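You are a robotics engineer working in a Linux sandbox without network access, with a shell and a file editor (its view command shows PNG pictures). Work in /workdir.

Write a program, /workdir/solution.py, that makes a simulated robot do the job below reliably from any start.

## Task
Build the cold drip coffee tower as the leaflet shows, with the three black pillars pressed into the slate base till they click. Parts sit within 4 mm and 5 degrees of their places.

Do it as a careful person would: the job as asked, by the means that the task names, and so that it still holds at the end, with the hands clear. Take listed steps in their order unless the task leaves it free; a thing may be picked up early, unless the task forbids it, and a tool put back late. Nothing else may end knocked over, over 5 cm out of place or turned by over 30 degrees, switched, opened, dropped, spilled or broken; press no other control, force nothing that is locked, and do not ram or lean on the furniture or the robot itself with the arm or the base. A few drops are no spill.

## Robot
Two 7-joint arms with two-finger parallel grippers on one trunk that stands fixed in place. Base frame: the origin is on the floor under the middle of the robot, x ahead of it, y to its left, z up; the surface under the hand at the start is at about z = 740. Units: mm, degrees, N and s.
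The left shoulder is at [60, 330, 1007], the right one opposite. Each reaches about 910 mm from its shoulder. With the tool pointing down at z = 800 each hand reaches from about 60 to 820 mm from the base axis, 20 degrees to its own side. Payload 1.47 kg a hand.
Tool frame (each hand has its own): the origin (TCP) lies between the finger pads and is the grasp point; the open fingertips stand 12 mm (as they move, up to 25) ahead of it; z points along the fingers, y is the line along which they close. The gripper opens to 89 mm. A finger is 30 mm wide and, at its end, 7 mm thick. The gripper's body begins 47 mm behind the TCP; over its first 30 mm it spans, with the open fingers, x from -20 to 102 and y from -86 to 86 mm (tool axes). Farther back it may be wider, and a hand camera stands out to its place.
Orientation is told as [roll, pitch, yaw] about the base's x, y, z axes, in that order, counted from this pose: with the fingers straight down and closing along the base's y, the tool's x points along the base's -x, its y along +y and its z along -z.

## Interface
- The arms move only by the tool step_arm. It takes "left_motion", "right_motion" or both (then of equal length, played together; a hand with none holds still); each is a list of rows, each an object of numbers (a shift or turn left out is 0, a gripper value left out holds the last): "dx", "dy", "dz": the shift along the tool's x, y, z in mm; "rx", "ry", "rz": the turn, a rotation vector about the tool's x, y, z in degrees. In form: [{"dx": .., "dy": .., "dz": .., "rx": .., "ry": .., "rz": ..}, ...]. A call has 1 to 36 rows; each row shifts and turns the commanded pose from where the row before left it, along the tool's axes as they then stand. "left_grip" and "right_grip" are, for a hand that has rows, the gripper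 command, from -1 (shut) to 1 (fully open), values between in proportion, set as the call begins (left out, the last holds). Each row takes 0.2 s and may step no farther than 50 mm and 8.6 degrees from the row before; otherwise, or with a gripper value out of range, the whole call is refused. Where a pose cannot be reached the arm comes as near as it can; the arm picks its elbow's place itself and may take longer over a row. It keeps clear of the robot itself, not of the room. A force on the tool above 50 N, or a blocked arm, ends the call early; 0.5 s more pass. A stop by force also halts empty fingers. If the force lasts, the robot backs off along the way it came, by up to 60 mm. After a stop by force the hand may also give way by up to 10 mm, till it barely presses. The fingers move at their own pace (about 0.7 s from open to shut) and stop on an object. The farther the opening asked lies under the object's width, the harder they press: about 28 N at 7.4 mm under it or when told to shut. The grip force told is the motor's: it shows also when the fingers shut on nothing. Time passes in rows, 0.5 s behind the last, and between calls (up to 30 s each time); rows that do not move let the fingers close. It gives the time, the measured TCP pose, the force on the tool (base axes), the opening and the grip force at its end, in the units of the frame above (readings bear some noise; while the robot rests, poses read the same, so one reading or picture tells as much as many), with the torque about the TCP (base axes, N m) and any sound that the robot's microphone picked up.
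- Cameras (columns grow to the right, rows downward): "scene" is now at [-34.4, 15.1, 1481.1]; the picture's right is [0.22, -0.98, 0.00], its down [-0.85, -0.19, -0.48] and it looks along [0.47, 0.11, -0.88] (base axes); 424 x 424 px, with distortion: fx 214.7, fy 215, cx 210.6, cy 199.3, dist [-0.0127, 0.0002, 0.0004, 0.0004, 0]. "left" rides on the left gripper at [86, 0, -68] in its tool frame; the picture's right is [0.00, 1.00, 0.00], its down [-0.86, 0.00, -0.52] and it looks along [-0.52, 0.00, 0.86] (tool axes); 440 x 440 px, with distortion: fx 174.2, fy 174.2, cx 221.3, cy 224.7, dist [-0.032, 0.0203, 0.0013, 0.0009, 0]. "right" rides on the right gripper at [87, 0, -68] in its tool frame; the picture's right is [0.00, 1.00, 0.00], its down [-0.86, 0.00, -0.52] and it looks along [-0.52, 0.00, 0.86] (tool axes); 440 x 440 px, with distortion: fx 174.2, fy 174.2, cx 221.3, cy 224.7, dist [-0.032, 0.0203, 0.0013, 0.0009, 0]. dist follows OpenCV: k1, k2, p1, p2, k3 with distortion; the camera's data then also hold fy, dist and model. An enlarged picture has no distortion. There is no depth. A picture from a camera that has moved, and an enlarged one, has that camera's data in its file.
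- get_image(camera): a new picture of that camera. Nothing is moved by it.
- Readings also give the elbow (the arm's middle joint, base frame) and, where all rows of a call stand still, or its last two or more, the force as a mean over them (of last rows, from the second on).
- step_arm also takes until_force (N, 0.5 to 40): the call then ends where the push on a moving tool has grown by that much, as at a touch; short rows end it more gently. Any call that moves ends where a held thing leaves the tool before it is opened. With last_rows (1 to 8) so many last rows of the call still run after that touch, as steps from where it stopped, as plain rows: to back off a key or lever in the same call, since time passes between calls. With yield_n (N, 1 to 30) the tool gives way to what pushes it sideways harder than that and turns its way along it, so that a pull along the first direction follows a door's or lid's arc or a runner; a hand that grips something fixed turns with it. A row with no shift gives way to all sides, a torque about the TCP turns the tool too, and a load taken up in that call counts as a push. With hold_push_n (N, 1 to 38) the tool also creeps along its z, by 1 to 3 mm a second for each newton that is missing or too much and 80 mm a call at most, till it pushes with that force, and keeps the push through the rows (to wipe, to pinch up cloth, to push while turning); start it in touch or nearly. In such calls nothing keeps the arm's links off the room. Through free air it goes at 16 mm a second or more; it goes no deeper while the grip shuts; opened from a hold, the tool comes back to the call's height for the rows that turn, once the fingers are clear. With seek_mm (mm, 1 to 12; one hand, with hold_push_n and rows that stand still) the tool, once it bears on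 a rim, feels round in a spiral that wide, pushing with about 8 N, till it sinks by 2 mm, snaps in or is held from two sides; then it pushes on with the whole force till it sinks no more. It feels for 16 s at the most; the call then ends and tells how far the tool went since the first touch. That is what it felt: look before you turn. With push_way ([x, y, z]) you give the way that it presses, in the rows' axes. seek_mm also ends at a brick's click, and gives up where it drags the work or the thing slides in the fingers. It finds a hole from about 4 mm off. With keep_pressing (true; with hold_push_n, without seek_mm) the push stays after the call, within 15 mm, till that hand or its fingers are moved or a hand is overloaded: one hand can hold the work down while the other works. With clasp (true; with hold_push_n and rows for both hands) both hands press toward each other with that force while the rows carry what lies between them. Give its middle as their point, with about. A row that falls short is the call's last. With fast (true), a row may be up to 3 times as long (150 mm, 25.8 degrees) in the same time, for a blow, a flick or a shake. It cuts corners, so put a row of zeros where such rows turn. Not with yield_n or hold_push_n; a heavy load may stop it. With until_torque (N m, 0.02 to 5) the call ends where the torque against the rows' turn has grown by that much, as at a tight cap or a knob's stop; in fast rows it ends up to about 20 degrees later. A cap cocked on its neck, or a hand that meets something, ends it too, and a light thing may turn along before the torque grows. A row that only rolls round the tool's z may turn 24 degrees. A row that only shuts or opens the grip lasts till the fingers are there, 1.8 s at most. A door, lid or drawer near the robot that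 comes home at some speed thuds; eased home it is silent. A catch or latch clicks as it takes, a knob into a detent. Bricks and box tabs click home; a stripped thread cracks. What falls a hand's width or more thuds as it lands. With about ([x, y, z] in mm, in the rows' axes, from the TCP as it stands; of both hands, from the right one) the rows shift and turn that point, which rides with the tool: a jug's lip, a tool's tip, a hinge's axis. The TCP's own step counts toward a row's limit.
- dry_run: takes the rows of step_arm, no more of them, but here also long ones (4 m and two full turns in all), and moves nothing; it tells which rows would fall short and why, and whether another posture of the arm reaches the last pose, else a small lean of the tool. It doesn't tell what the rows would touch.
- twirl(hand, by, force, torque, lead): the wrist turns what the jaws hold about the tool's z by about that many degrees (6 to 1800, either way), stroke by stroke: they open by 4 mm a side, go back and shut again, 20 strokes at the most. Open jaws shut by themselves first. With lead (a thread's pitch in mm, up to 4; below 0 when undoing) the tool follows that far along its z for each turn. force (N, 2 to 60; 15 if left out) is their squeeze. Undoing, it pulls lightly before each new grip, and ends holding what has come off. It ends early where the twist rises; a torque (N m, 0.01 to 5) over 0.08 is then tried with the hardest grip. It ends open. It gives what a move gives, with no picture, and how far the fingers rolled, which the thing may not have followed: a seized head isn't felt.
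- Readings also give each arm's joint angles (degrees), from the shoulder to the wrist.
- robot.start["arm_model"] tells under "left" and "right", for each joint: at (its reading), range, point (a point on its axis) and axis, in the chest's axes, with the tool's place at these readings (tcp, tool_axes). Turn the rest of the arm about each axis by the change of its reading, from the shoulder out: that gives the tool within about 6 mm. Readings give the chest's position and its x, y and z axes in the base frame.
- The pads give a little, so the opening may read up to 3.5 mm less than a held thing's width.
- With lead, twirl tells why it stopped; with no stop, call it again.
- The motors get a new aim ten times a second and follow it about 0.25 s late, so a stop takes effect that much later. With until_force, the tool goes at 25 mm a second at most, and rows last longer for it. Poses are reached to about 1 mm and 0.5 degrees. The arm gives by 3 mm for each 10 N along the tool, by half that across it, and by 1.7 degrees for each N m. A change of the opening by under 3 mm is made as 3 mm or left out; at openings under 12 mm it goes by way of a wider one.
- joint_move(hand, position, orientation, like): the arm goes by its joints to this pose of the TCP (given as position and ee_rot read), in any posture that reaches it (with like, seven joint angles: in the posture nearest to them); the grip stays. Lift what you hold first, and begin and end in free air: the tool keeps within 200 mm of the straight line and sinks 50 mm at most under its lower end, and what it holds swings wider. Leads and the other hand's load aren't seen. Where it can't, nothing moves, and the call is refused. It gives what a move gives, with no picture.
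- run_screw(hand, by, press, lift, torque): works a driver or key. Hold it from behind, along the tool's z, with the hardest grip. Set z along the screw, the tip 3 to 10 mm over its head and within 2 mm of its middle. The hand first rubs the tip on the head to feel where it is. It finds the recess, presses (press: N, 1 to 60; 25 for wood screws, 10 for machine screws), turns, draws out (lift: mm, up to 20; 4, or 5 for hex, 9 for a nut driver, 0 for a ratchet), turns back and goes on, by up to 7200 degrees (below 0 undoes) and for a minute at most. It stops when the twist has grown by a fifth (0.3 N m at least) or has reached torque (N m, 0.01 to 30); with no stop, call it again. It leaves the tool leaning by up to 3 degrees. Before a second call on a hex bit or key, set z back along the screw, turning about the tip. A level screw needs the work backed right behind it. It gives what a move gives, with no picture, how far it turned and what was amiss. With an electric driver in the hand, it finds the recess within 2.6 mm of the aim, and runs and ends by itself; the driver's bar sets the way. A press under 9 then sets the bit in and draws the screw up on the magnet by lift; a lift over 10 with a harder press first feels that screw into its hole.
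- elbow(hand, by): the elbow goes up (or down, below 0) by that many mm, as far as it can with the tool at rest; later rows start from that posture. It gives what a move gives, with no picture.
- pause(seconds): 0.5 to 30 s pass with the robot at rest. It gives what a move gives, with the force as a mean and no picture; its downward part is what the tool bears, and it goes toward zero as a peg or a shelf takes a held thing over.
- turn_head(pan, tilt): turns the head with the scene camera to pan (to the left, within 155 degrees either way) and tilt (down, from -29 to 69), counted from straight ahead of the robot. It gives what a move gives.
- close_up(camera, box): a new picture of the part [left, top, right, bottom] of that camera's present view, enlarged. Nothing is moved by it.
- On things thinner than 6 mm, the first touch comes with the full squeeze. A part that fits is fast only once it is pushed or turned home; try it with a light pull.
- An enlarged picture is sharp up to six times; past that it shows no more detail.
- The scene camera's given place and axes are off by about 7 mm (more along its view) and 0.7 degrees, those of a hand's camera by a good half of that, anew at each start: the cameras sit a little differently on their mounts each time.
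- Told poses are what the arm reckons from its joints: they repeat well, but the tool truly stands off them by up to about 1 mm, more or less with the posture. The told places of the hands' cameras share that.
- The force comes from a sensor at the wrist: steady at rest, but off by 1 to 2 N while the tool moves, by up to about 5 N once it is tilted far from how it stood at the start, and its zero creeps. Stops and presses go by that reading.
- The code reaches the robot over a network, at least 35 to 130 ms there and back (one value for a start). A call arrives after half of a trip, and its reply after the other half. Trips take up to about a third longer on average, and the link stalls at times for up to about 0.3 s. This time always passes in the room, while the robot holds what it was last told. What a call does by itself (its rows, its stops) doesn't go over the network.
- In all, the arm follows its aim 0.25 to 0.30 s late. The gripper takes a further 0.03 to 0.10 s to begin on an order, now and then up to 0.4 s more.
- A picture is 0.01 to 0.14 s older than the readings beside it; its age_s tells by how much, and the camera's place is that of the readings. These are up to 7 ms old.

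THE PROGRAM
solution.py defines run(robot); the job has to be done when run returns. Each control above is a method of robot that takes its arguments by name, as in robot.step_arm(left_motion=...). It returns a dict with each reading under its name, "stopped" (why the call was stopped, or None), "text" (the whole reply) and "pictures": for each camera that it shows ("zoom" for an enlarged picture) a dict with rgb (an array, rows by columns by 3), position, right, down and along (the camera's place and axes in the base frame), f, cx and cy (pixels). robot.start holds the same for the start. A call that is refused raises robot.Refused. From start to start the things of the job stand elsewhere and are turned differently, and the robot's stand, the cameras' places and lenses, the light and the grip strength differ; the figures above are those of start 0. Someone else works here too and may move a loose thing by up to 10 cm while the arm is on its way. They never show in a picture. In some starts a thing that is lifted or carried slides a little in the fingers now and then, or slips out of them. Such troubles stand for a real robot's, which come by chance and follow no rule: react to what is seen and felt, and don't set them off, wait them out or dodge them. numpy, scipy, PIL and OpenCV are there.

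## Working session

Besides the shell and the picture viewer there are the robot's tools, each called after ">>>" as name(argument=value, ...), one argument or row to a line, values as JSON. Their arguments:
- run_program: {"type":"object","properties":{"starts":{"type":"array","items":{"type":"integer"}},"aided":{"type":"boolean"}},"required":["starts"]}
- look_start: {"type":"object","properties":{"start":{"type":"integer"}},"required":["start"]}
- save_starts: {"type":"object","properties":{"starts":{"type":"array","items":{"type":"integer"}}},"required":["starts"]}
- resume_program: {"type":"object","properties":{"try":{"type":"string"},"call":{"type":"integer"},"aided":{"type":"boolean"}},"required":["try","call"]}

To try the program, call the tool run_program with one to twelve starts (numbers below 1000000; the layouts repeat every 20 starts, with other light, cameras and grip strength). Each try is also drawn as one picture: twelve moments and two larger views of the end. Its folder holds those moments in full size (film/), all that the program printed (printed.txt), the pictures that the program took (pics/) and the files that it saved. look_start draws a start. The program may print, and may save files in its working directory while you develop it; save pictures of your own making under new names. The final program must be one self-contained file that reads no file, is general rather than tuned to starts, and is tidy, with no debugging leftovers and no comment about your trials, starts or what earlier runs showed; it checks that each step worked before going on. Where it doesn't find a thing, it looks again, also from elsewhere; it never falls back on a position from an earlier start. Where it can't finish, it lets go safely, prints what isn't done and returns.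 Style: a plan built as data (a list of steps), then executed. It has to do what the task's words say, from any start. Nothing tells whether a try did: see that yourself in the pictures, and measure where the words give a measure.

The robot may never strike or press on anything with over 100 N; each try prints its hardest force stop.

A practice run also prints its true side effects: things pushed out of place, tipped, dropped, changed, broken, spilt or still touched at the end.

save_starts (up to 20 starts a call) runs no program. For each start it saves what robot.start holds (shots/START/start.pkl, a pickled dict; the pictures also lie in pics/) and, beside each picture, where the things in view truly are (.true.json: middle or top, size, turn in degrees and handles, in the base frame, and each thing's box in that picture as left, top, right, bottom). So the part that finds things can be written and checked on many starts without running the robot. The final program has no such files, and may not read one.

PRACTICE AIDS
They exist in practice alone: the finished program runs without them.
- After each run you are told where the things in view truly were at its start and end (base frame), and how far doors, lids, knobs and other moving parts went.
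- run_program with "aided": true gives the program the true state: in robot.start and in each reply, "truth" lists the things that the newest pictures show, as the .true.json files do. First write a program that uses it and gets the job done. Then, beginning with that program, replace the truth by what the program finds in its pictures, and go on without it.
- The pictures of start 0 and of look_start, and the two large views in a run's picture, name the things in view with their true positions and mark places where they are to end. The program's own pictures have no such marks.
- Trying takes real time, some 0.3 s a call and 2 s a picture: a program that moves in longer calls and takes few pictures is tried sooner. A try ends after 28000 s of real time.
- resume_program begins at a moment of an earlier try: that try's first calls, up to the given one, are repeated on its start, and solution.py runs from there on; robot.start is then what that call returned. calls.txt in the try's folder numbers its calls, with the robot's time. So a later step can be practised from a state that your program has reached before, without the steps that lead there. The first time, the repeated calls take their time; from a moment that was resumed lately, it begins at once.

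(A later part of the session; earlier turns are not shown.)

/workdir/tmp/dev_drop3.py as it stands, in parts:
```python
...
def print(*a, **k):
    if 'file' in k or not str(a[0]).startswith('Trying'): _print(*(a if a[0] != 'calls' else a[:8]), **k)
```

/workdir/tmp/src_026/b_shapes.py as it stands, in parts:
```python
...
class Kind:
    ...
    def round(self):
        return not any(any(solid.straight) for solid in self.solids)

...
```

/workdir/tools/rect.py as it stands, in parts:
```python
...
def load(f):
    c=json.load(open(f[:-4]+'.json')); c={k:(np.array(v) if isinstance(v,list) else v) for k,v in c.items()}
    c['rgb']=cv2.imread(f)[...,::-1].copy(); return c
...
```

>>> run_program(
  starts=[2046,1301,1308,1315],
  aided=true,
)

```text
start 2046: the program ran to its end; ended at 1899 s after 592 calls; force stops 0; side effects: none; picture: runs/027_start2046/film.png
truly, at the start (base frame, mm): slate base middle [595.0, 127.0, 755.0], turned -172.0 degrees; brass pillar middle [511.0, -60.0, 797.0], turned -90.0 degrees; brass pillar middle [621.0, -60.0, 797.0], turned -90.0 degrees; brass pillar middle [731.0, -60.0, 797.0], turned -90.0 degrees; walnut deck middle [538.0, 416.0, 765.0], turned -88.0 degrees; walnut deck middle [702.0, 422.0, 765.0], turned -88.0 degrees; glass beaker middle [721.0, -140.0, 782.0], turned -90.0 degrees; grounds cup middle [633.0, -239.0, 797.0], turned -90.0 degrees; drip screen middle [467.0, -260.0, 761.0], turned -16.0 degrees; water tank middle [729.0, -239.0, 800.0], turned -90.0 degrees; tank lid middle [452.0, -148.0, 762.0], turned 18.0 degrees; black pillar middle [516.0, 280.0, 815.0], turned -88.0 degrees; black pillar middle [626.0, 284.0, 815.0], turned -88.0 degrees; black pillar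 middle [736.0, 289.0, 815.0], turned -88.0 degrees; bamboo peg board middle [621.0, -155.0, 763.0], turned -90.0 degrees; bamboo rack board middle [622.0, 379.0, 751.0], turned -88.0 degrees
truly, at the end (base frame, mm): slate base middle [595.0, 127.0, 755.0], turned -172.0 degrees; brass pillar middle [532.0, 152.0, 920.0], turned -1.0 degrees; brass pillar middle [656.0, 176.0, 920.0], turned 171.0 degrees; brass pillar middle [599.0, 89.0, 920.0], turned -35.0 degrees; walnut deck middle [597.0, 122.0, 865.0], turned -173.0 degrees; walnut deck middle [611.0, 130.0, 946.0], turned 155.0 degrees; glass beaker middle [594.0, 135.0, 798.0], turned -123.0 degrees; grounds cup middle [595.0, 138.0, 881.0], turned 9.0 degrees; drip screen middle [595.0, 139.0, 911.0], turned 135.0 degrees; water tank middle [623.0, 151.0, 954.0], turned -131.0 degrees; tank lid middle [724.0, 49.0, 755.0], turned 121.0 degrees; black pillar middle [653.0, 167.0, 817.0], turned -91.0 degrees; black pillar middle [531.0, 149.0, 818.0], turned 26.0 degrees; black pillar middle [602.0, 80.0, 817.0], turned 22.0 degrees; bamboo peg board middle [621.0, -155.0, 763.0], turned -90.0 degrees; bamboo rack board middle [622.0, 379.0, 751.0], turned -88.0 degrees
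Gave up: no hand can bring the tank lid to its place. Not done: lid.
calls 592 clock 1898.8 cpu 1193 pics 146

start 1301: the program ran to its end; ended at 3260 s after 699 calls; force stops 0; side effects: none; picture: runs/027_start1301/film.png
truly, at the start (base frame, mm): slate base middle [588.0, 164.0, 755.0], turned 115.0 degrees; brass pillar middle [461.0, -10.0, 797.0], turned -90.0 degrees; brass pillar middle [571.0, -10.0, 797.0], turned -90.0 degrees; brass pillar middle [681.0, -10.0, 797.0], turned -90.0 degrees; walnut deck middle [489.0, 465.0, 765.0], turned -90.0 degrees; walnut deck middle [653.0, 465.0, 765.0], turned -90.0 degrees; glass beaker middle [648.0, -72.0, 782.0], turned -56.0 degrees; grounds cup middle [583.0, -189.0, 797.0], turned -90.0 degrees; drip screen middle [404.0, -115.0, 759.0], turned 63.0 degrees; water tank middle [679.0, -189.0, 800.0], turned -90.0 degrees; tank lid middle [440.0, -208.0, 763.0], turned 62.0 degrees; black pillar middle [461.0, 330.0, 815.0], turned -90.0 degrees; black pillar middle [571.0, 330.0, 815.0], turned -90.0 degrees; black pillar middle [681.0, 330.0, 815.0], turned -90.0 degrees; bamboo peg board middle [571.0, -105.0, 763.0], turned -90.0 degrees; bamboo rack board middle [571.0, 425.0, 751.0], turned -90.0 degrees
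truly, at the end (base frame, mm): slate base middle [588.0, 164.0, 755.0], turned 115.0 degrees; brass pillar middle [590.0, 234.0, 919.0], turned -171.0 degrees; brass pillar middle [642.0, 120.0, 919.0], turned 174.0 degrees; brass pillar middle [545.0, 144.0, 919.0], turned -91.0 degrees; walnut deck middle [583.0, 161.0, 959.0], turned 115.0 degrees; walnut deck middle [582.0, 161.0, 864.0], turned 114.0 degrees; glass beaker middle [595.0, 168.0, 798.0], turned -86.0 degrees; grounds cup middle [596.0, 169.0, 881.0], turned 9.0 degrees; drip screen middle [596.0, 169.0, 910.0], turned -77.0 degrees; water tank middle [597.0, 168.0, 978.0], turned 39.0 degrees; tank lid middle [577.0, 81.0, 779.0], turned 148.0 degrees; black pillar middle [642.0, 120.0, 817.0], turned -171.0 degrees; black pillar middle [590.0, 233.0, 817.0], turned 166.0 degrees; black pillar middle [544.0, 144.0, 817.0], turned -84.0 degrees; bamboo peg board middle [571.0, -105.0, 763.0], turned -90.0 degrees; bamboo rack board middle [571.0, 425.0, 751.0], turned -90.0 degrees
Gave up: no hand can bring the tank lid to its place. Not done: lid.
calls 699 clock 3259.9 cpu 2319 pics 228

start 1308: the program ran to its end; ended at 1294 s after 434 calls; force stops 0; side effects: none; picture: runs/027_start1308/film.png
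truly, at the start (base frame, mm): slate base middle [465.0, 111.0, 755.0], turned -29.0 degrees; brass pillar middle [435.0, -61.0, 797.0], turned -90.0 degrees; brass pillar middle [545.0, -62.0, 797.0], turned -90.0 degrees; brass pillar middle [655.0, -63.0, 797.0], turned -90.0 degrees; walnut deck middle [434.0, 410.0, 765.0], turned -89.0 degrees; walnut deck middle [598.0, 413.0, 765.0], turned -89.0 degrees; glass beaker middle [618.0, -134.0, 782.0], turned -84.0 degrees; grounds cup middle [555.0, -241.0, 797.0], turned -90.0 degrees; drip screen middle [510.0, -151.0, 761.0], turned 118.0 degrees; water tank middle [651.0, -242.0, 800.0], turned -90.0 degrees; tank lid middle [387.0, -170.0, 763.0], turned 73.0 degrees; black pillar middle [408.0, 275.0, 815.0], turned -89.0 degrees; black pillar middle [518.0, 276.0, 815.0], turned -89.0 degrees; black pillar middle [628.0, 278.0, 815.0], turned -89.0 degrees; bamboo peg board middle [544.0, -157.0, 763.0], turned -90.0 degrees; bamboo rack board middle [517.0, 371.0, 751.0], turned -89.0 degrees
truly, at the end (base frame, mm): slate base middle [465.0, 111.0, 755.0], turned -29.0 degrees; brass pillar middle [489.0, 154.0, 919.0], turned 169.0 degrees; brass pillar middle [396.0, 115.0, 919.0], turned 70.0 degrees; brass pillar middle [505.0, 57.0, 919.0], turned -89.0 degrees; walnut deck middle [470.0, 118.0, 959.0], turned -29.0 degrees; walnut deck middle [469.0, 118.0, 864.0], turned -29.0 degrees; glass beaker middle [462.0, 105.0, 798.0], turned -134.0 degrees; grounds cup middle [461.0, 105.0, 881.0], turned 171.0 degrees; drip screen middle [462.0, 106.0, 910.0], turned -164.0 degrees; water tank middle [462.0, 106.0, 978.0], turned -170.0 degrees; tank lid middle [535.0, 17.0, 755.0], turned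 138.0 degrees; black pillar middle [488.0, 154.0, 817.0], turned -101.0 degrees; black pillar middle [397.0, 115.0, 817.0], turned 130.0 degrees; black pillar middle [505.0, 56.0, 817.0], turned 101.0 degrees; bamboo peg board middle [544.0, -157.0, 763.0], turned -90.0 degrees; bamboo rack board middle [517.0, 371.0, 751.0], turned -89.0 degrees
Gave up: no hand can bring the tank lid to its place. Not done: lid.
calls 434 clock 1293.7 cpu 671 pics 115

start 1315: the program ran to its end; ended at 1495 s after 492 calls; force stops 0; side effects: none; picture: runs/027_start1315/film.png
truly, at the start (base frame, mm): slate base middle [608.0, 140.0, 755.0], turned 170.0 degrees; brass pillar middle [461.0, -10.0, 797.0], turned -90.0 degrees; brass pillar middle [571.0, -10.0, 797.0], turned -90.0 degrees; brass pillar middle [681.0, -10.0, 797.0], turned -90.0 degrees; walnut deck middle [489.0, 465.0, 765.0], turned -90.0 degrees; walnut deck middle [653.0, 465.0, 765.0], turned -90.0 degrees; glass beaker middle [698.0, -100.0, 782.0], turned 88.0 degrees; grounds cup middle [583.0, -189.0, 797.0], turned -90.0 degrees; drip screen middle [571.0, -111.0, 761.0], turned 116.0 degrees; water tank middle [679.0, -189.0, 800.0], turned -90.0 degrees; tank lid middle [494.0, -209.0, 763.0], turned 22.0 degrees; black pillar middle [461.0, 330.0, 815.0], turned -90.0 degrees; black pillar middle [571.0, 330.0, 815.0], turned -90.0 degrees; black pillar middle [681.0, 330.0, 815.0], turned -90.0 degrees; bamboo peg board middle [571.0, -105.0, 763.0], turned -90.0 degrees; bamboo rack board middle [571.0, 425.0, 751.0], turned -90.0 degrees
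truly, at the end (base frame, mm): slate base middle [608.0, 140.0, 755.0], turned 170.0 degrees; brass pillar middle [675.0, 159.0, 919.0], turned 11.0 degrees; brass pillar middle [553.0, 180.0, 919.0], turned 121.0 degrees; brass pillar middle [600.0, 92.0, 919.0], turned -61.0 degrees; walnut deck middle [607.0, 132.0, 959.0], turned 170.0 degrees; walnut deck middle [607.0, 132.0, 864.0], turned 170.0 degrees; glass beaker middle [610.0, 148.0, 798.0], turned 58.0 degrees; grounds cup middle [611.0, 148.0, 881.0], turned 0.0 degrees; drip screen middle [612.0, 148.0, 910.0], turned 55.0 degrees; water tank middle [610.0, 147.0, 978.0], turned 30.0 degrees; tank lid middle [601.0, 50.0, 755.0], turned -32.0 degrees; black pillar middle [600.0, 92.0, 817.0], turned -129.0 degrees; black pillar middle [553.0, 180.0, 817.0], turned -171.0 degrees; black pillar middle [675.0, 159.0, 817.0], turned -132.0 degrees; bamboo peg board middle [571.0, -105.0, 763.0], turned -90.0 degrees; bamboo rack board middle [571.0, 425.0, 751.0], turned -90.0 degrees
Gave up: no hand can bring the tank lid to its place. Not done: lid.
calls 492 clock 1494.9 cpu 805 pics 123
```

```bash
cd /workdir && ls -la runs/027_*/data.pkl && for d in runs/027_*; do echo "== $d"; grep -n "INJECT\|FAILURE\|HAND_OVER\|LAY_ASIDE\|SHOVE\|HEARD\|chose.*tilt [1-9][0-9]" $d/log.txt | cut -c1-150 | awk '{k=$0; sub(/^[0-9]+:/,"",k); if(k!=p) print; p=k}' | head -44; done
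```

```text
-rw-r--r-- 1 agent agent 136451507 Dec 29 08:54 runs/027_start1301/data.pkl
-rw-r--r-- 1 agent agent  69961896 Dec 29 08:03 runs/027_start1308/data.pkl
-rw-r--r-- 1 agent agent  74799300 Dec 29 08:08 runs/027_start1315/data.pkl
-rw-r--r-- 1 agent agent  88495904 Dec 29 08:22 runs/027_start2046/data.pkl
== runs/027_start1301
332:    chose right lean 22 at [ 403. -116.  760.] tilt 18
528:FAILURE in close_on the fingers missed the tank lid
580:INJECT DROP [640.  29. 939.] tilt 49
582:HEARD 381 ['heard: thud']
589:INJECT REST ([577.0, 81.0, 779.0], 142)
590:FAILURE in carry_out the lid has slipped
866:FAILURE in look_for the right arm did not get through (out of reach)
901:SHOVE tank lid 
902:FAILURE in fetch no hand can bring the tank lid to its place
1190:FAILURE in look_for the right arm did not get through (out of reach)
1242:SHOVE tank lid 
1243:FAILURE in fetch no hand can bring the tank lid to its place
1544:FAILURE in look_for the right arm did not get through (out of reach)
1579:SHOVE tank lid 
1580:FAILURE in fetch no hand can bring the tank lid to its place
1660:SHOVE tank lid 
1661:FAILURE in fetch no hand can bring the tank lid to its place
== runs/027_start1308
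528:INJECT DROP [497. -32. 852.] tilt 52
530:HEARD 353 ['heard: thud']
537:INJECT REST ([535.0, 17.0, 755.0], 141)
538:FAILURE in carry_out the lid has slipped
575:SHOVE tank lid 
576:FAILURE in fetch no hand can bring the tank lid to its place
611:SHOVE tank lid 
612:FAILURE in fetch no hand can bring the tank lid to its place
647:SHOVE tank lid 
648:FAILURE in fetch no hand can bring the tank lid to its place
683:SHOVE tank lid 
684:FAILURE in fetch no hand can bring the tank lid to its place
719:SHOVE tank lid 
720:FAILURE in fetch no hand can bring the tank lid to its place
755:SHOVE tank lid 
756:FAILURE in fetch no hand can bring the tank lid to its place
791:SHOVE tank lid 
792:FAILURE in fetch no hand can bring the tank lid to its place
== runs/027_start1315
514:INJECT DROP [615. -10. 920.] tilt 51
516:HEARD 345 ['heard: thud']
523:INJECT REST ([616.0, -15.0, 764.0], 0)
524:FAILURE in carry_out the lid has slipped
576:INJECT DROP [642. -27. 920.] tilt 49
578:HEARD 376 ['heard: thud']
585:INJECT REST ([640.0, -67.0, 764.0], 0)
586:FAILURE in carry_out the lid has slipped
639:INJECT DROP [611.  22. 939.] tilt 43
641:HEARD 408 ['heard: thud']
648:INJECT REST ([601.0, 50.0, 755.0], 142)
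649:FAILURE in carry_out the lid has slipped
686:SHOVE tank lid 
687:FAILURE in fetch no hand can bring the tank lid to its place
723:SHOVE tank lid 
724:FAILURE in fetch no hand can bring the tank lid to its place
759:SHOVE tank lid 
760:FAILURE in fetch no hand can bring the tank lid to its place
795:SHOVE tank lid 
796:FAILURE in fetch no hand can bring the tank lid to its place
831:SHOVE tank lid 
832:FAILURE in fetch no hand can bring the tank lid to its place
868:SHOVE tank lid 
869:FAILURE in fetch no hand can bring the tank lid to its place
904:SHOVE tank lid 
905:FAILURE in fetch no hand can bring the tank lid to its place
== runs/027_start2046
443:FAILURE in fetch the walnut deck has slipped
530:    chose right lean 32 at [ 452. -148.  762.] tilt 13
545:FAILURE in carry_out the tank lid has slipped
645:INJECT DROP [640. -71. 881.] tilt 52
647:HEARD 404 ['heard: thud']
654:INJECT REST ([632.0, 4.0, 755.0], 142)
655:FAILURE in carry_out the lid has slipped
692:    chose right lean 150 at [632.   5. 756.] tilt 139
705:HAND_OVER right lid 
707:FAILURE in hand_over the tank lid has slipped
744:    chose right lean 150 at [638.   0. 755.] tilt 140
754:HAND_OVER right lid 
775:INJECT DROP [629. -38. 849.] tilt 50
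783:INJECT REST ([558.0, 7.0, 755.0], 142)
784:FAILURE in carry_out the lid has slipped
823:SHOVE tank lid 
828:FAILURE in fetch no hand can bring the tank lid to its place
865:SHOVE tank lid 
871:FAILURE in fetch no hand can bring the tank lid to its place
907:SHOVE tank lid 
913:FAILURE in fetch no hand can bring the tank lid to its place
949:SHOVE tank lid 
955:FAILURE in fetch no hand can bring the tank lid to its place
1020:SHOVE tank lid 
1025:FAILURE in fetch no hand can bring the tank lid to its place
1061:SHOVE tank lid 
1062:FAILURE in fetch no hand can bring the tank lid to its place
1097:SHOVE tank lid 
1098:FAILURE in fetch no hand can bring the tank lid to its place
```

```bash
cd /workdir && sed -n '530,546p;692,712p;744,772p' runs/027_start2046/log.txt | grep -v "see\[" | cut -c1-260 | sed 's/ M \[[^]]*\]//'; echo; sed -n '823,828p;865,871p;907,913p;949,955p;1020,1025p' runs/027_start2046/log.txt | cut -c1-290 | sed 's/ M \[[^]]*\]//'
```

```text
    chose right lean 32 at [ 452. -148.  762.] tilt 13
  #348 730.4 r n1 {'right_grip': -0.1} [592.4, 132.4, 1064.8] [-0.2, 21.8, -139.5] F [0.3, 0.1, 0.3] op 39.6 J [31, 31, 15, 67, -9, 61, 5] 
  #349 731.5 r n2  [592.4, 132.7, 1071.3] [-0.2, 21.8, -139.5] F [0.5, 0.1, 0.3] op 39.6 J [31, 31, 15, 66, -9, 62, 5] 
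  #350 735.1 r n15  [451.1, -153.8, 838.8] [10.6, 22.6, -45.1] F [0.3, 0.1, 0.3] op 39.6 J [-5, 6, 20, 134, 32, 46, -142] 
  #351 735.1 close_up right
  #352 736.6 r n2  [449.6, -152.5, 838.2] [12.4, 21.3, -44.4] F [0.4, 0.3, 0.4] op 39.6 J [-5, 5, 20, 136, 34, 44, -144] 
  #353 739.6 r n12 {'until_force': 6} [449.9, -153.0, 788.9] [12.4, 21.3, -44.4] F [0.4, 0.3, 0.4] op 39.6 J [-4, 13, 20, 137, 36, 36, -148] 
  #354 740.5 r n2  [449.0, -153.2, 789.0] [12.4, 21.3, -44.4] F [0.2, 0.3, 0.3] op 39.6 J [-4, 13, 21, 137, 36, 36, -148] 
  #355 741.7 r n1 {'right_grip': -1.0} [448.9, -153.3, 789.1] [12.4, 21.3, -44.4] F [-0.2, 0.0, 0.6] op 15.9 J [-4, 13, 21, 137, 36, 36, -148] 
  #356 744.1 r n9 {'until_force': 10} [449.0, -152.4, 817.4] [12.5, 21.3, -44.4] F [0.5, 0.2, -0.3] op 15.9 J [-5, 8, 20, 137, 35, 40, -146] 
  #357 744.1 close_up right
    load[88] tank lid moved [0.6 0.5 0.1] tilt 15.2 err [0.3 0.5 0.4] ttilt 15
  #358 747.8 r n2  [448.7, -152.4, 825.7] [12.4, 21.3, -44.4] F [0.3, 0.5, 0.0] op 15.9 J [-5, 7, 20, 137, 34, 42, -145] 
  #359 749.8 r n15  [548.2, -93.4, 865.0] [6.1, 10.5, -99.5] F [0.4, 0.2, -0.1] op 0.0 J [13, 15, 12, 120, 4, 34, -59] stopped in row 8 (right hand): the held thing left the tool
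FAILURE in carry_out the tank lid has slipped
BACK_OFF 
    chose right lean 150 at [632.   5. 756.] tilt 139
  #423 1032.0 r n1 {'right_grip': 0.66} [588.0, 2.5, 970.3] [-7.7, 6.3, 160.0] F [0.2, 0.2, 0.5] op 74.0 J [28, 22, 5, 90, -2, 58, 53] 
  #424 1033.3 r n3  [587.7, 2.6, 997.1] [-7.7, 6.3, 160.0] F [0.4, 0.4, 0.4] op 74.0 J [28, 22, 5, 86, -2, 62, 53] 
  #425 1036.0 r n11  [632.6, -1.4, 827.7] [2.1, -11.1, 93.2] F [0.5, 0.2, 0.6] op 74.0 J [28, 44, -2, 78, 15, 57, 105] 
  #426 1036.0 close_up right
  #427 1037.7 r n2  [632.6, -1.4, 827.6] [2.1, -11.1, 93.3] F [0.3, 0.2, 0.6] op 74.0 J [28, 44, -2, 78, 15, 57, 105] 
  #428 1040.7 r n12 {'until_force': 6} [632.7, -1.8, 777.5] [2.1, -11.1, 93.3] F [0.5, 0.2, 0.3] op 74.0 J [28, 48, -2, 79, 16, 52, 104] 
  #429 1041.6 r n2  [633.4, -0.9, 777.5] [2.1, -11.1, 93.3] F [0.2, 0.1, 0.5] op 74.0 J [28, 48, -2, 78, 16, 52, 104] 
  #430 1043.1 r n1 {'right_grip': -1.0} [633.9, -0.5, 778.1] [2.5, -10.9, 93.2] F [-0.2, 0.1, 2.9] op 59.6 J [28, 49, -2, 77, 16, 53, 104] 
  #431 1045.5 r n9 {'until_force': 10} [633.7, -0.3, 805.4] [2.5, -10.8, 93.2] F [0.5, 0.2, 0.1] op 59.6 J [28, 46, -2, 77, 15, 56, 105] 
  #432 1045.5 close_up right
    load[106] tank lid moved [-1.2  8.  -4.4] tilt 137.0 err [-1.9 10.4 -4.5] ttilt 142
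HAND_OVER right lid 
  #433 1049.7 r n3  [633.8, -0.1, 830.4] [2.4, -10.8, 93.3] F [0.4, 0.3, 0.3] op 4.0 J [28, 44, -2, 76, 15, 58, 105] stopped in row 3 (right hand): the held thing left the tool
FAILURE in hand_over the tank lid has slipped
BACK_OFF 
  #434 1051.3 r n0 {'seconds': 1} [633.8, -0.2, 830.3] [2.4, -10.8, 93.3] F [0.4, 0.2, 0.3] op 0.0 J [28, 44, -2, 76, 15, 58, 105] 
  #435 1052.8 r n0 {'seconds': 1} [633.8, -0.2, 830.4] [2.4, -10.8, 93.3] F [0.5, 0.5, 0.2] op 0.0 J [28, 44, -2, 76, 15, 58, 105] 
  #436 1054.4 r n1 {'right_grip': 0.66} [633.8, -0.2, 830.4] [2.4, -10.8, 93.3] F [0.4, 0.4, 0.3] op 74.0 J [28, 44, -2, 76, 15, 58, 105] 
  #437 1057.0 r n10 {'until_force': 10} [633.9, -0.5, 872.4] [2.4, -10.8, 93.3] F [0.1, 0.3, 0.3] op 74.0 J [28, 42, -3, 74, 14, 63, 106] 
    chose right lean 150 at [638.   0. 755.] tilt 140
  #446 1133.6 r n10  [640.9, -6.3, 825.9] [6.0, -10.0, 94.2] F [0.5, 0.4, 0.4] op 74.0 J [27, 49, -2, 68, 14, 66, 104] 
  #447 1133.6 close_up right
  #448 1135.2 r n2  [640.7, -4.9, 825.4] [5.9, -10.0, 94.3] F [0.4, 0.5, 0.3] op 74.0 J [27, 49, -2, 68, 14, 66, 105] 
  #449 1138.0 r n11 {'until_force': 6} [640.7, -4.4, 776.4] [5.9, -10.0, 94.3] F [0.4, 0.2, 0.2] op 74.0 J [27, 53, -1, 69, 15, 60, 103] 
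  #450 1139.5 r n1 {'right_grip': -1.0} [640.7, -4.4, 776.6] [5.9, -10.0, 94.3] F [0.5, 0.1, 0.3] op 60.0 J [27, 53, -1, 69, 15, 60, 103] 
  #451 1141.8 r n9 {'until_force': 10} [640.5, -4.5, 804.3] [5.9, -10.0, 94.3] F [0.5, 0.3, 0.0] op 60.0 J [27, 51, -2, 69, 14, 63, 104] 
  #452 1141.8 close_up right
    load[112] tank lid moved [-0.1  0.1 -0.4] tilt 139.6 err [-0.4  2.3 -0.8] ttilt 142
HAND_OVER right lid 
  #453 1146.1 r n3  [640.3, -4.4, 819.6] [5.9, -10.0, 94.3] F [0.3, 0.1, 0.2] op 60.0 J [27, 50, -2, 68, 14, 65, 104] 
  #454 1150.3 r n18  [387.8, -5.1, 1086.8] [0.2, -0.1, 83.2] F [0.4, 0.3, 0.0] op 60.0 J [44, -3, 0, 101, 0, 82, 141] 
  #455 1154.5 r n18  [388.2, -5.2, 1087.1] [138.9, -34.4, 4.1] F [0.6, 0.3, -0.5] op 60.0 J [22, 31, -8, 118, 98, 137, 86] 
  #456 1154.5 close_up right
    load[113] tank lid moved [-1.4  0.7  0. ] tilt 35.0 err [0.6 1.  2.6] ttilt 36
  #457 1157.3 l n1 {'left_grip': -0.1} [480.5, 511.3, 1079.2] [0.0, 5.1, -156.6] F [-0.3, -0.7, 0.5] op 40.0 J [-24, -8, 0, 109, 0, 74, 0] 
  #458 1161.6 l n18  [376.4, 39.9, 1167.4] [12.6, -20.6, -111.2] F [-0.1, -0.2, 0.1] op 40.0 J [-12, -28, 32, 111, 36, 81, 88] 
  #459 1162.8 l n3  [376.8, 40.3, 1152.8] [12.6, -20.6, -111.2] F [0.3, -0.5, 0.2] op 40.0 J [-12, -29, 33, 114, 36, 79, 87] 
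  #460 1165.0 l n8 {'until_force': 6} [377.2, 20.7, 1125.2] [12.6, -20.6, -111.2] F [0.1, -0.3, 0.2] op 40.0 J [-11, -28, 36, 117, 37, 74, 88] 
  #461 1165.9 l n2  [376.2, 20.6, 1125.1] [12.6, -20.6, -111.2] F [0.1, -0.5, 0.3] op 40.0 J [-11, -28, 36, 117, 37, 74, 88] 
  #462 1166.9 l n2  [375.0, 20.4, 1125.1] [12.6, -20.6, -111.2] F [0.0, -0.4, 0.1] op 40.0 J [-11, -28, 36, 118, 37, 74, 88] 
  #463 1167.9 l n2  [376.0, 21.6, 1125.1] [12.6, -20.6, -111.2] F [0.1, -0.6, -0.3] op 40.0 J [-11, -28, 36, 118, 37, 74, 88] 
  #464 1169.3 l n1 {'left_grip': -1.0} [375.9, 21.6, 1125.1] [12.6, -20.6, -111.2] F [-0.2, -0.6, 0.1] op 15.9 J [-11, -28, 36, 118, 37, 74, 88] 
  #465 1170.2 r n1 {'right_grip': 0.66} [388.3, -5.2, 1087.1] [138.8, -34.4, 4.4] F [0.8, 0.3, -0.2] op 73.6 J [22, 31, -8, 118, 98, 137, 86] 
  #466 1173.2 r n12  [435.8, -67.5, 1024.5] [138.8, -34.4, 4.4] F [0.6, 0.7, -0.2] op 73.6 J [15, 45, -10, 106, 90, 143, 82] 
  #467 1178.4 r n23  [479.3, -285.3, 1079.3] [-0.2, 5.3, -174.1] F [0.5, 0.2, 0.1] op 73.6 J [30, -17, -21, 116, -6, 75, 6] 
  #468 1179.7 r n0  [480.7, -285.0, 1079.7] [-0.2, 5.2, -174.1] F [0.3, 0.3, 0.4] op 73.6 J [5, -15, 0, 116, 0, 74, 0] 
  #469 1184.0 l n18  [613.6, -23.3, 856.0] [-0.1, -0.3, 147.6] F [-0.3, -0.6, 0.5] op 15.9 J [8, 50, 40, 71, -32, 70, 16] 

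SHOVE tank lid 
  #493 1282.3 r n1 {'right_grip': -1.0} [516.9, 0.8, 995.6] [-7.4, 6.3, 163.7] F [0.6, 0.2, 0.4] op 0.0 J [26, 10, 10, 103, -3, 58, 54] 
  #494 1284.4 r n7  [510.8, -9.9, 828.9] [-16.1, 0.0, -168.6] F [0.4, 0.3, 0.1] op 0.0 J [16, 23, 16, 114, 14, 39, 8] 
  #495 1287.3 r n12 {'until_force': 6} [511.4, -10.3, 777.1] [-16.1, 0.0, -168.6] F [0.2, 0.0, 0.4] op 0.0 J [17, 30, 16, 114, 14, 32, 7] 
  #496 1291.2 r n31 {'until_force': 4} [554.5, -1.9, 777.1] [-16.1, 0.0, -168.7] F [0.6, 0.3, 0.5] op 0.0 J [17, 36, 14, 104, 12, 37, 8] stopped in row 17 (right hand): touch
FAILURE in fetch no hand can bring the tank lid to its place
SHOVE tank lid 
  #509 1371.7 r n1 {'right_grip': -1.0} [553.5, 16.1, 973.1] [-7.7, 6.3, 162.8] F [0.5, 0.1, 0.5] op 0.0 J [26, 18, 11, 96, -5, 57, 55] 
  #510 1374.0 r n8  [552.6, -7.6, 860.8] [-16.0, 0.1, -156.7] F [0.6, 0.0, 0.5] op 0.0 J [12, 29, 19, 99, 9, 52, 0] 
  #511 1375.3 r n4  [552.6, -7.7, 829.5] [-16.0, 0.1, -156.8] F [0.5, 0.3, 0.5] op 0.0 J [12, 32, 19, 100, 8, 48, -1] 
  #512 1378.3 r n12 {'until_force': 6} [553.1, -8.0, 778.1] [-16.0, 0.1, -156.8] F [0.6, 0.2, 0.6] op 0.0 J [13, 37, 18, 101, 8, 42, -2] 
  #513 1381.6 r n18 {'until_force': 4} [585.0, 5.4, 778.2] [-16.0, 0.1, -156.8] F [0.8, 0.1, 0.5] op 0.0 J [15, 43, 17, 91, 6, 46, -1] stopped in row 14 (right hand): touch
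FAILURE in fetch no hand can bring the tank lid to its place
SHOVE tank lid 
  #525 1464.2 r n1 {'right_grip': -1.0} [580.3, 24.6, 996.8] [-7.6, 6.4, 162.3] F [0.5, 0.3, 0.6] op 0.0 J [26, 23, 11, 85, -5, 63, 55] 
  #526 1466.4 r n8  [663.3, 33.2, 997.8] [-38.8, 0.0, -157.3] F [0.5, 0.1, -0.2] op 0.0 J [13, 64, 26, 23, 16, 93, 3] right hand out of reach, approached as far as the arm can: row 7 (row 7: the arm is stretched; short by 3.0 mm and 2.0 degrees)
  #527 1471.8 r n24 {'until_force': 6} [665.5, 32.9, 880.6] [-39.4, 0.1, -156.3] F [0.7, 0.1, 0.4] op 0.0 J [8, 61, 26, 50, 17, 74, -7] 
  #528 1477.0 r n23 {'until_force': 6} [666.8, 34.8, 772.4] [-39.9, 0.1, -155.2] F [0.7, 0.3, 0.5] op 0.0 J [9, 72, 26, 48, 16, 68, -13] 
  #529 1481.1 r n18 {'until_force': 4} [622.1, 13.8, 773.2] [-39.9, 0.1, -155.2] F [0.9, 0.1, 0.5] op 0.0 J [2, 58, 28, 74, 20, 57, -18] 
FAILURE in fetch no hand can bring the tank lid to its place
SHOVE tank lid 
  #541 1560.2 r n1 {'right_grip': -1.0} [543.2, 14.2, 973.8] [-7.8, 6.5, 163.3] F [0.5, 0.0, 0.4] op 0.0 J [22, 16, 15, 98, -6, 56, 55] 
  #542 1561.8 r n5  [536.1, 6.5, 941.9] [-16.1, -0.2, -174.3] F [0.5, 0.2, 0.6] op 0.0 J [12, 19, 20, 101, 10, 55, 20] 
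  #543 1562.7 r n2  [534.2, 6.2, 939.6] [-16.1, -0.1, -174.3] F [0.6, 0.0, 0.5] op 0.0 J [12, 19, 20, 102, 10, 54, 20] 
  #544 1570.1 r n34 {'until_force': 6} [534.5, 4.1, 776.9] [-16.1, -0.2, -174.3] F [0.6, 0.2, 0.6] op 0.0 J [14, 34, 19, 109, 8, 33, 17] 
  #545 1577.1 r n32 {'until_force': 4} [624.2, 12.6, 778.0] [-16.1, -0.1, -174.3] F [0.2, 0.3, 3.0] op 0.0 J [16, 47, 16, 84, 5, 44, 16] 
FAILURE in fetch no hand can bring the tank lid to its place
SHOVE tank lid 
  #565 1727.8 r n1 {'right_grip': -1.0} [601.3, 4.7, 950.7] [0.0, 15.2, -148.2] F [0.4, 0.2, 0.6] op 0.0 J [14, 23, 21, 95, -11, 48, 7] 
  #566 1729.8 r n7  [621.2, -0.1, 827.4] [-40.2, -0.1, -161.2] F [0.6, 0.2, 0.1] op 0.0 J [-4, 50, 32, 82, 20, 55, -12] 
  #567 1732.8 r n12 {'until_force': 6} [621.1, -0.3, 772.9] [-40.1, 0.0, -161.2] F [0.5, 0.5, 0.5] op 0.0 J [-3, 56, 31, 82, 20, 50, -15] 
  #568 1738.4 r n25 {'until_force': 4} [686.9, 22.3, 772.7] [-40.1, 0.0, -161.2] F [0.4, 0.3, 0.4] op 0.0 J [6, 72, 28, 48, 15, 65, -10] 
FAILURE in fetch no hand can bring the tank lid to its place
```

View /workdir/runs/027_start2046/film.png

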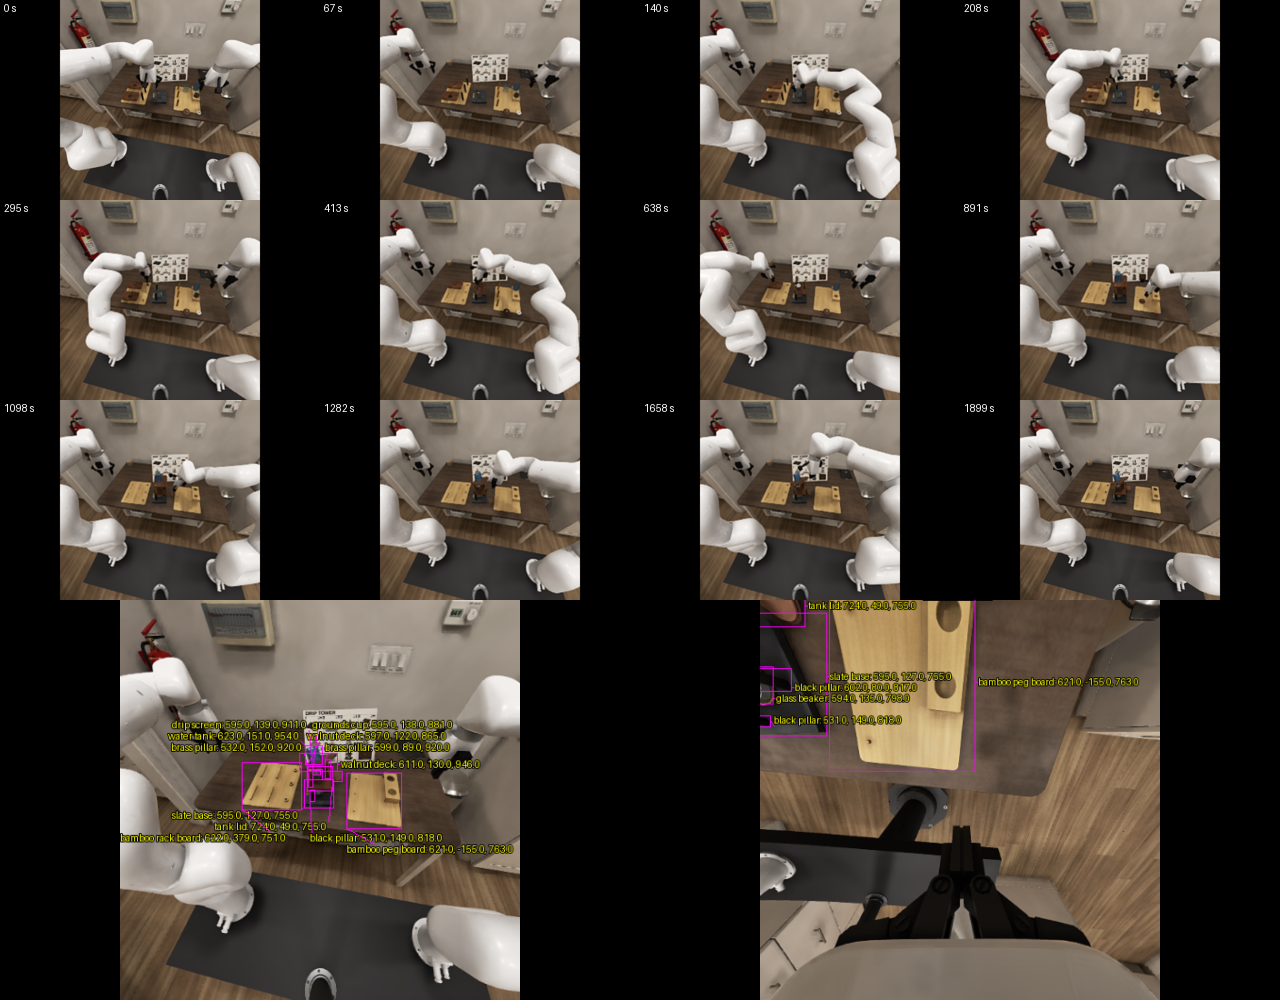

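```bash
cd /workdir && cat > tmp/x2.py <<'E'
import pickle,sys
d=pickle.load(open('runs/027_start2046/data.pkl','rb')); last=None
for n,name,r in d['calls']:
    if n<340 or not r.get('truth'): continue
    T=[(t['name'][:10],[round(c) for c in t['centre']],t['tilt']) for t in r['truth'] if t['name'] in('water tank',) or (t['name']=='walnut deck' and t['centre'][2]>900)]
    if T and str(T)!=last: print(n,r['clock'],name,T); last=str(T)
E
python3 tmp/x2.py | head -20; sed -n '772,784p' runs/027_start2046/log.txt | cut -c1-250| sed 's/ M \[[^]]*\]//'; python3 - <<'E'
import pickle,numpy as np
s=pickle.load(open('/workdir/shots/0/start.pkl','rb')); m=s['arm_model']['right']
print({k:np.round(v,2).tolist() for k,v in m.items()})
E
```

```text
  #469 1184.0 l n18  [613.6, -23.3, 856.0] [-0.1, -0.3, 147.6] F [-0.3, -0.6, 0.5] op 15.9 J [8, 50, 40, 71, -32, 70, 16] 
  #470 1185.0 l n2  [612.9, -23.5, 859.2] [-0.1, 0.5, 147.1] F [0.0, -0.5, 0.5] op 15.9 J [8, 50, 40, 72, -32, 68, 16] 
  #471 1187.9 l n9  [610.4, -26.2, 862.1] [-1.3, 62.2, 146.9] F [-1.3, -5.1, 4.9] op 15.6 J [57, 41, -30, 124, -10, -44, 24] 
INJECT DROP [629. -38. 849.] tilt 50
  #472 1189.8 l n1 {'left_grip': 0.12} [610.2, -26.0, 861.7] [-1.2, 62.2, 147.0] F [0.5, -0.3, 0.2] op 50.4 J [56, 41, -29, 124, -10, -44, 24] 
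  #473 1191.4 r n0 {'seconds': 1} [481.2, -285.1, 1080.0] [-0.1, 4.9, -174.1] F [0.4, 0.1, 0.5] op 73.6 J [6, -15, 0, 115, 0, 75, 0] 
  #474 1192.9 r n0 {'seconds': 1} [481.2, -285.1, 1080.0] [-0.1, 4.9, -174.1] F [0.3, 0.3, 0.6] op 73.6 J [6, -15, 0, 115, 0, 75, 0] 
  #475 1195.3 l n9  [612.5, -23.6, 898.7] [0.1, 0.4, 147.4] F [-0.2, -0.8, 0.5] op 50.4 J [15, 44, 28, 70, -20, 71, 10] 
  #476 1196.5 l n1 {'left_grip': -1.0} [612.5, -23.4, 898.6] [0.1, 0.3, 147.4] F [0.1, -0.7, 0.6] op 0.0 J [15, 44, 28, 70, -20, 71, 10] 
  #477 1196.5 get_image right
  #478 1196.5 get_image left
INJECT REST ([558.0, 7.0, 755.0], 142)
FAILURE in carry_out the lid has slippedTraceback (most recent call last):
  File "/workdir/tmp/x2.py", line 6, in <module>
    if T and str(T)!=last: print(n,r['clock'],name,T); last=str(T)
                                   ~^^^^^^^^^
KeyError: 'clock'
Traceback (most recent call last):
  File "<stdin>", line 3, in <module>
numpy._core._exceptions._UFuncOutputCastingError: Cannot cast ufunc 'multiply' output from dtype('float64') to dtype('bool') with casting rule 'same_kind'
```

```bash
cd /workdir && sed -i "s/r\['clock'\]/r.get('clock')/" tmp/x2.py && python3 tmp/x2.py | head -20; python3 - <<'E'
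import pickle,numpy as np
s=pickle.load(open('/workdir/shots/0/start.pkl','rb')); m=s['arm_model']['right']
for k,v in m.items(): print(k,v)
E
sed -n '786,824p' runs/027_start2046/log.txt | grep -v "see\[" | cut -c1-200| sed 's/ M \[[^]]*\]//'
```

```text
340 None close_up [('walnut dec', [597, 119, 959], 0), ('water tank', [554, 103, 1044], 0)]
341 715.3 step_arm [('walnut dec', [597, 119, 959], 0), ('water tank', [594, 135, 1043], 0)]
342 718.3 step_arm [('walnut dec', [597, 119, 959], 0), ('water tank', [594, 135, 989], 0)]
343 719.3 step_arm [('walnut dec', [597, 119, 959], 0), ('water tank', [594, 134, 990], 0)]
344 722.8 step_arm [('walnut dec', [597, 119, 959], 0), ('water tank', [594, 135, 978], 0)]
471 1187.9 step_arm [('walnut dec', [574, 119, 975], 30), ('water tank', [567, 128, 996], 30)]
472 1189.8 step_arm [('walnut dec', [606, 118, 954], 21), ('water tank', [614, 138, 967], 21)]
527 1471.8 step_arm [('walnut dec', [609, 129, 948], 25), ('water tank', [620, 149, 959], 25)]
529 1481.1 step_arm [('walnut dec', [610, 129, 948], 26), ('water tank', [621, 149, 958], 26)]
568 1738.4 step_arm [('walnut dec', [611, 129, 947], 27), ('water tank', [622, 149, 956], 27)]
578 1786.4 step_arm [('walnut dec', [611, 130, 947], 28), ('water tank', [622, 150, 956], 28)]
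588 1862.1 step_arm [('walnut dec', [611, 130, 946], 28), ('water tank', [622, 150, 956], 28)]
590 1893.7 pause [('walnut dec', [611, 130, 946], 29), ('water tank', [623, 151, 954], 29)]
at [83.11, -20.56, -49.88, 117.64, -16.07, 76.5, -141.04]
range [[-175.0, 175.0], [-116.0, 118.0], [-175.0, 175.0], [-3.0, 181.0], [-175.0, 175.0], [-95.0, 178.0], [-175.0, 175.0]]
point [[60.0, -330.0, 0.0], [60.0, -330.0, 0.0], [47.7, -432.1, 274.3], [91.3, -405.5, 286.2], [377.3, -201.9, 278.5], [377.3, -201.9, 278.5], [436.4, -154.2, 181.5]]
axis [[0.0, 0.0, 1.0], [-0.9928, 0.1199, 0.0], [-0.0421, -0.3486, 0.9363], [-0.5539, 0.7881, 0.2685], [0.7562, 0.6111, -0.2339], [-0.6287, 0.7777, -0.0006], [0.0, -0.0007, -1.0]]
slides [False, False, False, False, False, False, False]
tcp [436.4, -154.3, 31.7]
tool_axes [[-1.0, 0.0002, 0.0], [0.0002, 1.0, -0.0007], [0.0, -0.0007, -1.0]]
  #479 1198.1 r n0 {'seconds': 1} [481.2, -285.1, 1080.0] [-0.1, 4.9, -174.1] F [0.3, 0.3, 0.3] op 73.6 J [6, -15, 0, 115, 0, 75, 0] 
  #480 1199.3 l n1 {'left_grip': -0.1} [612.5, -23.4, 898.6] [0.1, 0.3, 147.4] F [-0.1, -0.6, 0.7] op 40.0 J [15, 44, 28, 70, -20, 71, 10] 
  #481 1200.7 l n4 {'until_force': 10} [611.9, -23.5, 912.6] [0.1, 0.3, 147.4] F [-0.1, -0.9, 0.6] op 40.0 J [15, 43, 28, 68, -20, 73, 10] 
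  #482 1202.2 r n0 {'seconds': 1} [481.2, -285.1, 1080.0] [-0.1, 4.9, -174.1] F [0.4, 0.3, 0.4] op 73.6 J [6, -15, 0, 115, 0, 75, 0] 
LOOK_FOR tank lid 
  #483 1203.8 l n4  [611.3, -23.2, 947.9] [0.1, 0.4, 147.4] F [0.0, -0.7, 0.3] op 40.0 J [16, 42, 28, 64, -19, 78, 9] 
  #484 1208.8 l n22  [480.5, 512.4, 1078.9] [0.4, 5.2, -157.1] F [0.0, -0.9, 0.4] op 40.0 J [-24, -8, 1, 109, 1, 74, -1] 
  #485 1211.4 r n10  [573.2, -51.2, 1060.4] [7.5, 13.1, -122.0] F [0.3, 0.3, 0.4] op 73.6 J [18, 9, 12, 96, -2, 61, -27] 
  #486 1211.4 close_up right
  #487 1214.5 r n12  [602.9, -64.9, 1033.5] [-7.8, 6.2, 156.7] F [0.3, 0.4, 0.1] op 73.6 J [23, 17, 4, 87, -1, 66, 49] 
  #488 1214.5 close_up right
  #489 1247.6 r n12  [517.2, -31.6, 915.3] [7.8, 12.8, -115.0] F [0.5, 0.2, 0.1] op 73.6 J [18, 8, 15, 121, -4, 36, -28] 
  #490 1247.6 close_up right
  #491 1250.7 r n12  [517.0, 0.8, 995.6] [-7.4, 6.3, 163.6] F [0.5, 0.2, 0.3] op 73.6 J [26, 10, 10, 103, -3, 58, 54] 
  #492 1250.7 close_up right
CARRY_OUT lid 
SHOVE tank lid 
  #493 1282.3 r n1 {'right_grip': -1.0} [516.9, 0.8, 995.6] [-7.4, 6.3, 163.7] F [0.6, 0.2, 0.4] op 0.0 J [26, 10, 10, 103, -3, 58, 54] 
```

```bash
cd /workdir
sed -n '862,867p;1187,1191p' runs/027_start1301/log.txt | cut -c1-300 | sed 's/ M \[[^]]*\]//'; sed -n '596,900p' runs/027_start1301/log.txt | grep "see\[" | awk '{print $1,$5,$6,$8,$10,$11,$12,$13,$14,$15,$16,$17,$18,$19,$20,$21}' | sort -s -k1,1 -k2,2r | awk '$1!=p{print; p=$1}' | head -40; sed -n '516,529p' runs/027_start1301/log.txt | cut -c1-220 | sed 's/ M \[[^]]*\]//'
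```

```text
    see[125] tank lid share 0.26 n262 col 0.37 at [865.8 -58.3 764. ] tilt 129.7 err [ 288.8 -139.3  -15. ] ttilt 142 1s
    see[125] tank lid share 0.34 n415 col 0.36 at [897.1 -64.2 767.9] tilt 77.3 err [ 320.1 -145.2  -11.1] ttilt 142 3s
    see[125] tank lid share 0.37 n410 col 0.36 at [896.8 -64.3 767.8] tilt 76.5 err [ 319.8 -145.3  -11.2] ttilt 142 1s
  #469 1467.6 r n19  [780.5, -58.3, 937.8] [-7.3, 14.5, -168.3] F [-0.2, -0.4, -0.1] op 39.9 J [18, 65, 4, 25, 2, 74, 7] right hand out of reach, approached as far as the arm can: row 7 (row 7: the arm is stretched; short by 12.0 mm and 8.0 degrees)
FAILURE in look_for the right arm did not get through (out of reach)
BACK_OFF 
    see[167] tank lid share 0.35 n403 col 0.10 at [858.4 -75.1 768. ] tilt 81.1 err [ 281.4 -156.1  -11. ] ttilt 142 3s
    see[167] tank lid share 0.43 n408 col 0.07 at [851.9 -75.  767.2] tilt 81.0 err [ 274.9 -156.   -11.8] ttilt 142 1s
  #562 2192.4 r n20  [730.9, -6.2, 964.0] [-2.6, 12.0, -144.3] F [-0.6, 0.2, 0.0] op 39.9 J [23, 64, 5, 21, 0, 83, -11] right hand out of reach, approached as far as the arm can: row 10 (row 10: the arm is stretched; short by 12.0 mm and 8.0 degrees)
FAILURE in look_for the right arm did not get through (out of reach)
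BACK_OFF 
see[101] 0.25 n91 0.12 [631.8 166.3 796.4] tilt 110.0 err [54.8 85.3 17.4] ttilt 142 1s
see[103] 0.24 n446 0.24 [719.3 339.9 776.5] tilt 96.6 err [142.3 258.9 -2.5] ttilt 142 1s
see[105] 0.24 n355 0.24 [682.5 325.3 761.8] tilt 9.7 err [105.5 244.3 -17.2] ttilt 142 3s
see[107] 0.30 n299 0.42 [660.9 174.1 795.5] tilt 89.2 err [83.9 93.1 16.5] ttilt 142 3s
see[109] 0.22 n411 0.23 [721.2 343.2 777. ] tilt 103.4 err [144.2 262.2 -2. ] ttilt
see[111] 0.26 n263 0.14 [ 688.5 -189.5 799.4] tilt 168.2 err [ 111.5 -270.5 20.4] ttilt
see[113] 0.30 n360 0.14 [ 713.4 -193. 814.2] tilt 99.8 err [ 136.4 -274. 35.2] ttilt
see[115] 0.30 n37 0.13 [ 676.5 -201.9 764.2] tilt 1.3 err [ 99.5 -282.9 -14.8] ttilt
see[117] 0.43 n13 0.15 [ 695.5 -200. 763. ] tilt 1.7 err [ 118.5 -281. -16.
see[119] 0.35 n315 0.09 [ 647.3 -233.1 767.8] tilt 88.5 err [ 70.3 -314.1 -11.2] ttilt
see[121] 0.26 n285 0.12 [ 683.5 -223.5 777.4] tilt 99.5 err [ 106.5 -304.5 -1.6] ttilt
see[123] 0.40 n434 0.43 [904.2 -81.7 771. ] tilt 66.5 err [ 327.2 -162.7 -8. ]
see[125] 0.37 n410 0.36 [896.8 -64.3 767.8] tilt 76.5 err [ 319.8 -145.3 -11.2] ttilt 142
see[127] 0.42 n217 0.32 [580.9 75.5 788.4] tilt 132.2 err [ 3.9 -5.5 9.4] ttilt 142
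see[129] 0.43 n94 0.41 [579.8 75. 789.2] tilt 135.1 err [ 2.8 -6. 10.2] ttilt 142
see[91] 0.42 n216 0.36 [580.9 76.4 787.3] tilt 135.0 err [ 3.9 -4.6 8.3] ttilt 142
see[93] 0.40 n93 0.36 [580.5 75.7 787.6] tilt 137.3 err [ 3.5 -5.3 8.6] ttilt 142
see[95] 0.44 n198 0.52 [563.4 89.7 796.4] tilt 89.1 err [-13.6 8.7 17.4] ttilt 142 1s
see[97] 0.38 n41 0.60 [581.7 66.3 760.9] tilt 126.0 err [ 4.7 -14.7 -18.1] ttilt 142
see[99] 0.34 n368 0.20 [631.1 204. 790.1] tilt 90.6 err [ 54.1 123. 11.1] ttilt 142
  #346 724.0 r n1 {'right_grip': -0.1} [594.3, 163.6, 1066.2] [0.0, 32.1, -130.2] F [-0.1, -0.9, 0.4] op 39.9 J [17, 32, 35, 76, -19, 46, 2] 
  #347 725.2 r n2  [594.3, 163.7, 1072.5] [0.0, 32.0, -130.2] F [-0.1, -1.0, 0.4] op 39.9 J [17, 32, 35, 75, -19, 47, 2] 
  #348 729.5 r n18  [439.0, -202.9, 841.0] [0.0, 32.1, 100.6] F [0.5, 0.2, -1.2] op 39.9 J [20, 8, 13, 132, -37, 60, 137] 
  #349 729.5 close_up right
    see[83] tank lid share 0.67 n169 col 0.74 moved [-1.1 -0.5  0.1] tilt 0.1 err [-0.7 -1.   0.6] ttilt 0 0s
  #350 731.1 r n2  [437.8, -202.9, 842.1] [0.0, 32.1, 100.6] F [0.4, 0.0, -0.8] op 39.9 J [20, 8, 13, 132, -37, 60, 137] 
  #351 734.1 r n12 {'until_force': 6} [438.5, -203.8, 791.9] [0.0, 32.1, 100.6] F [0.1, 0.0, -0.7] op 39.9 J [21, 14, 12, 133, -41, 54, 143] 
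  #352 735.1 r n2  [438.4, -202.9, 791.0] [0.0, 32.1, 100.6] F [0.2, 0.0, -0.8] op 39.9 J [21, 15, 12, 133, -42, 54, 143] 
  #353 736.2 r n2  [437.0, -202.0, 791.0] [0.0, 32.1, 100.6] F [0.2, 0.0, -0.6] op 39.9 J [21, 15, 12, 133, -41, 54, 143] 
  #354 737.2 r n2  [438.2, -201.8, 791.0] [0.0, 32.1, 100.6] F [0.0, 0.1, -0.5] op 39.9 J [21, 15, 12, 133, -41, 54, 143] 
  #355 738.5 r n1 {'right_grip': -1.0} [438.2, -201.9, 791.0] [0.0, 32.1, 100.6] F [0.2, -0.1, -0.7] op 0.0 J [21, 15, 12, 133, -41, 54, 143] 
  #356 739.7 r n1 {'right_grip': -0.1} [438.2, -201.9, 791.0] [0.0, 32.1, 100.6] F [0.2, 0.0, -0.5] op 39.9 J [21, 15, 12, 133, -41, 54, 143] 
FAILURE in close_on the fingers missed the tank lid
BACK_OFF 
```

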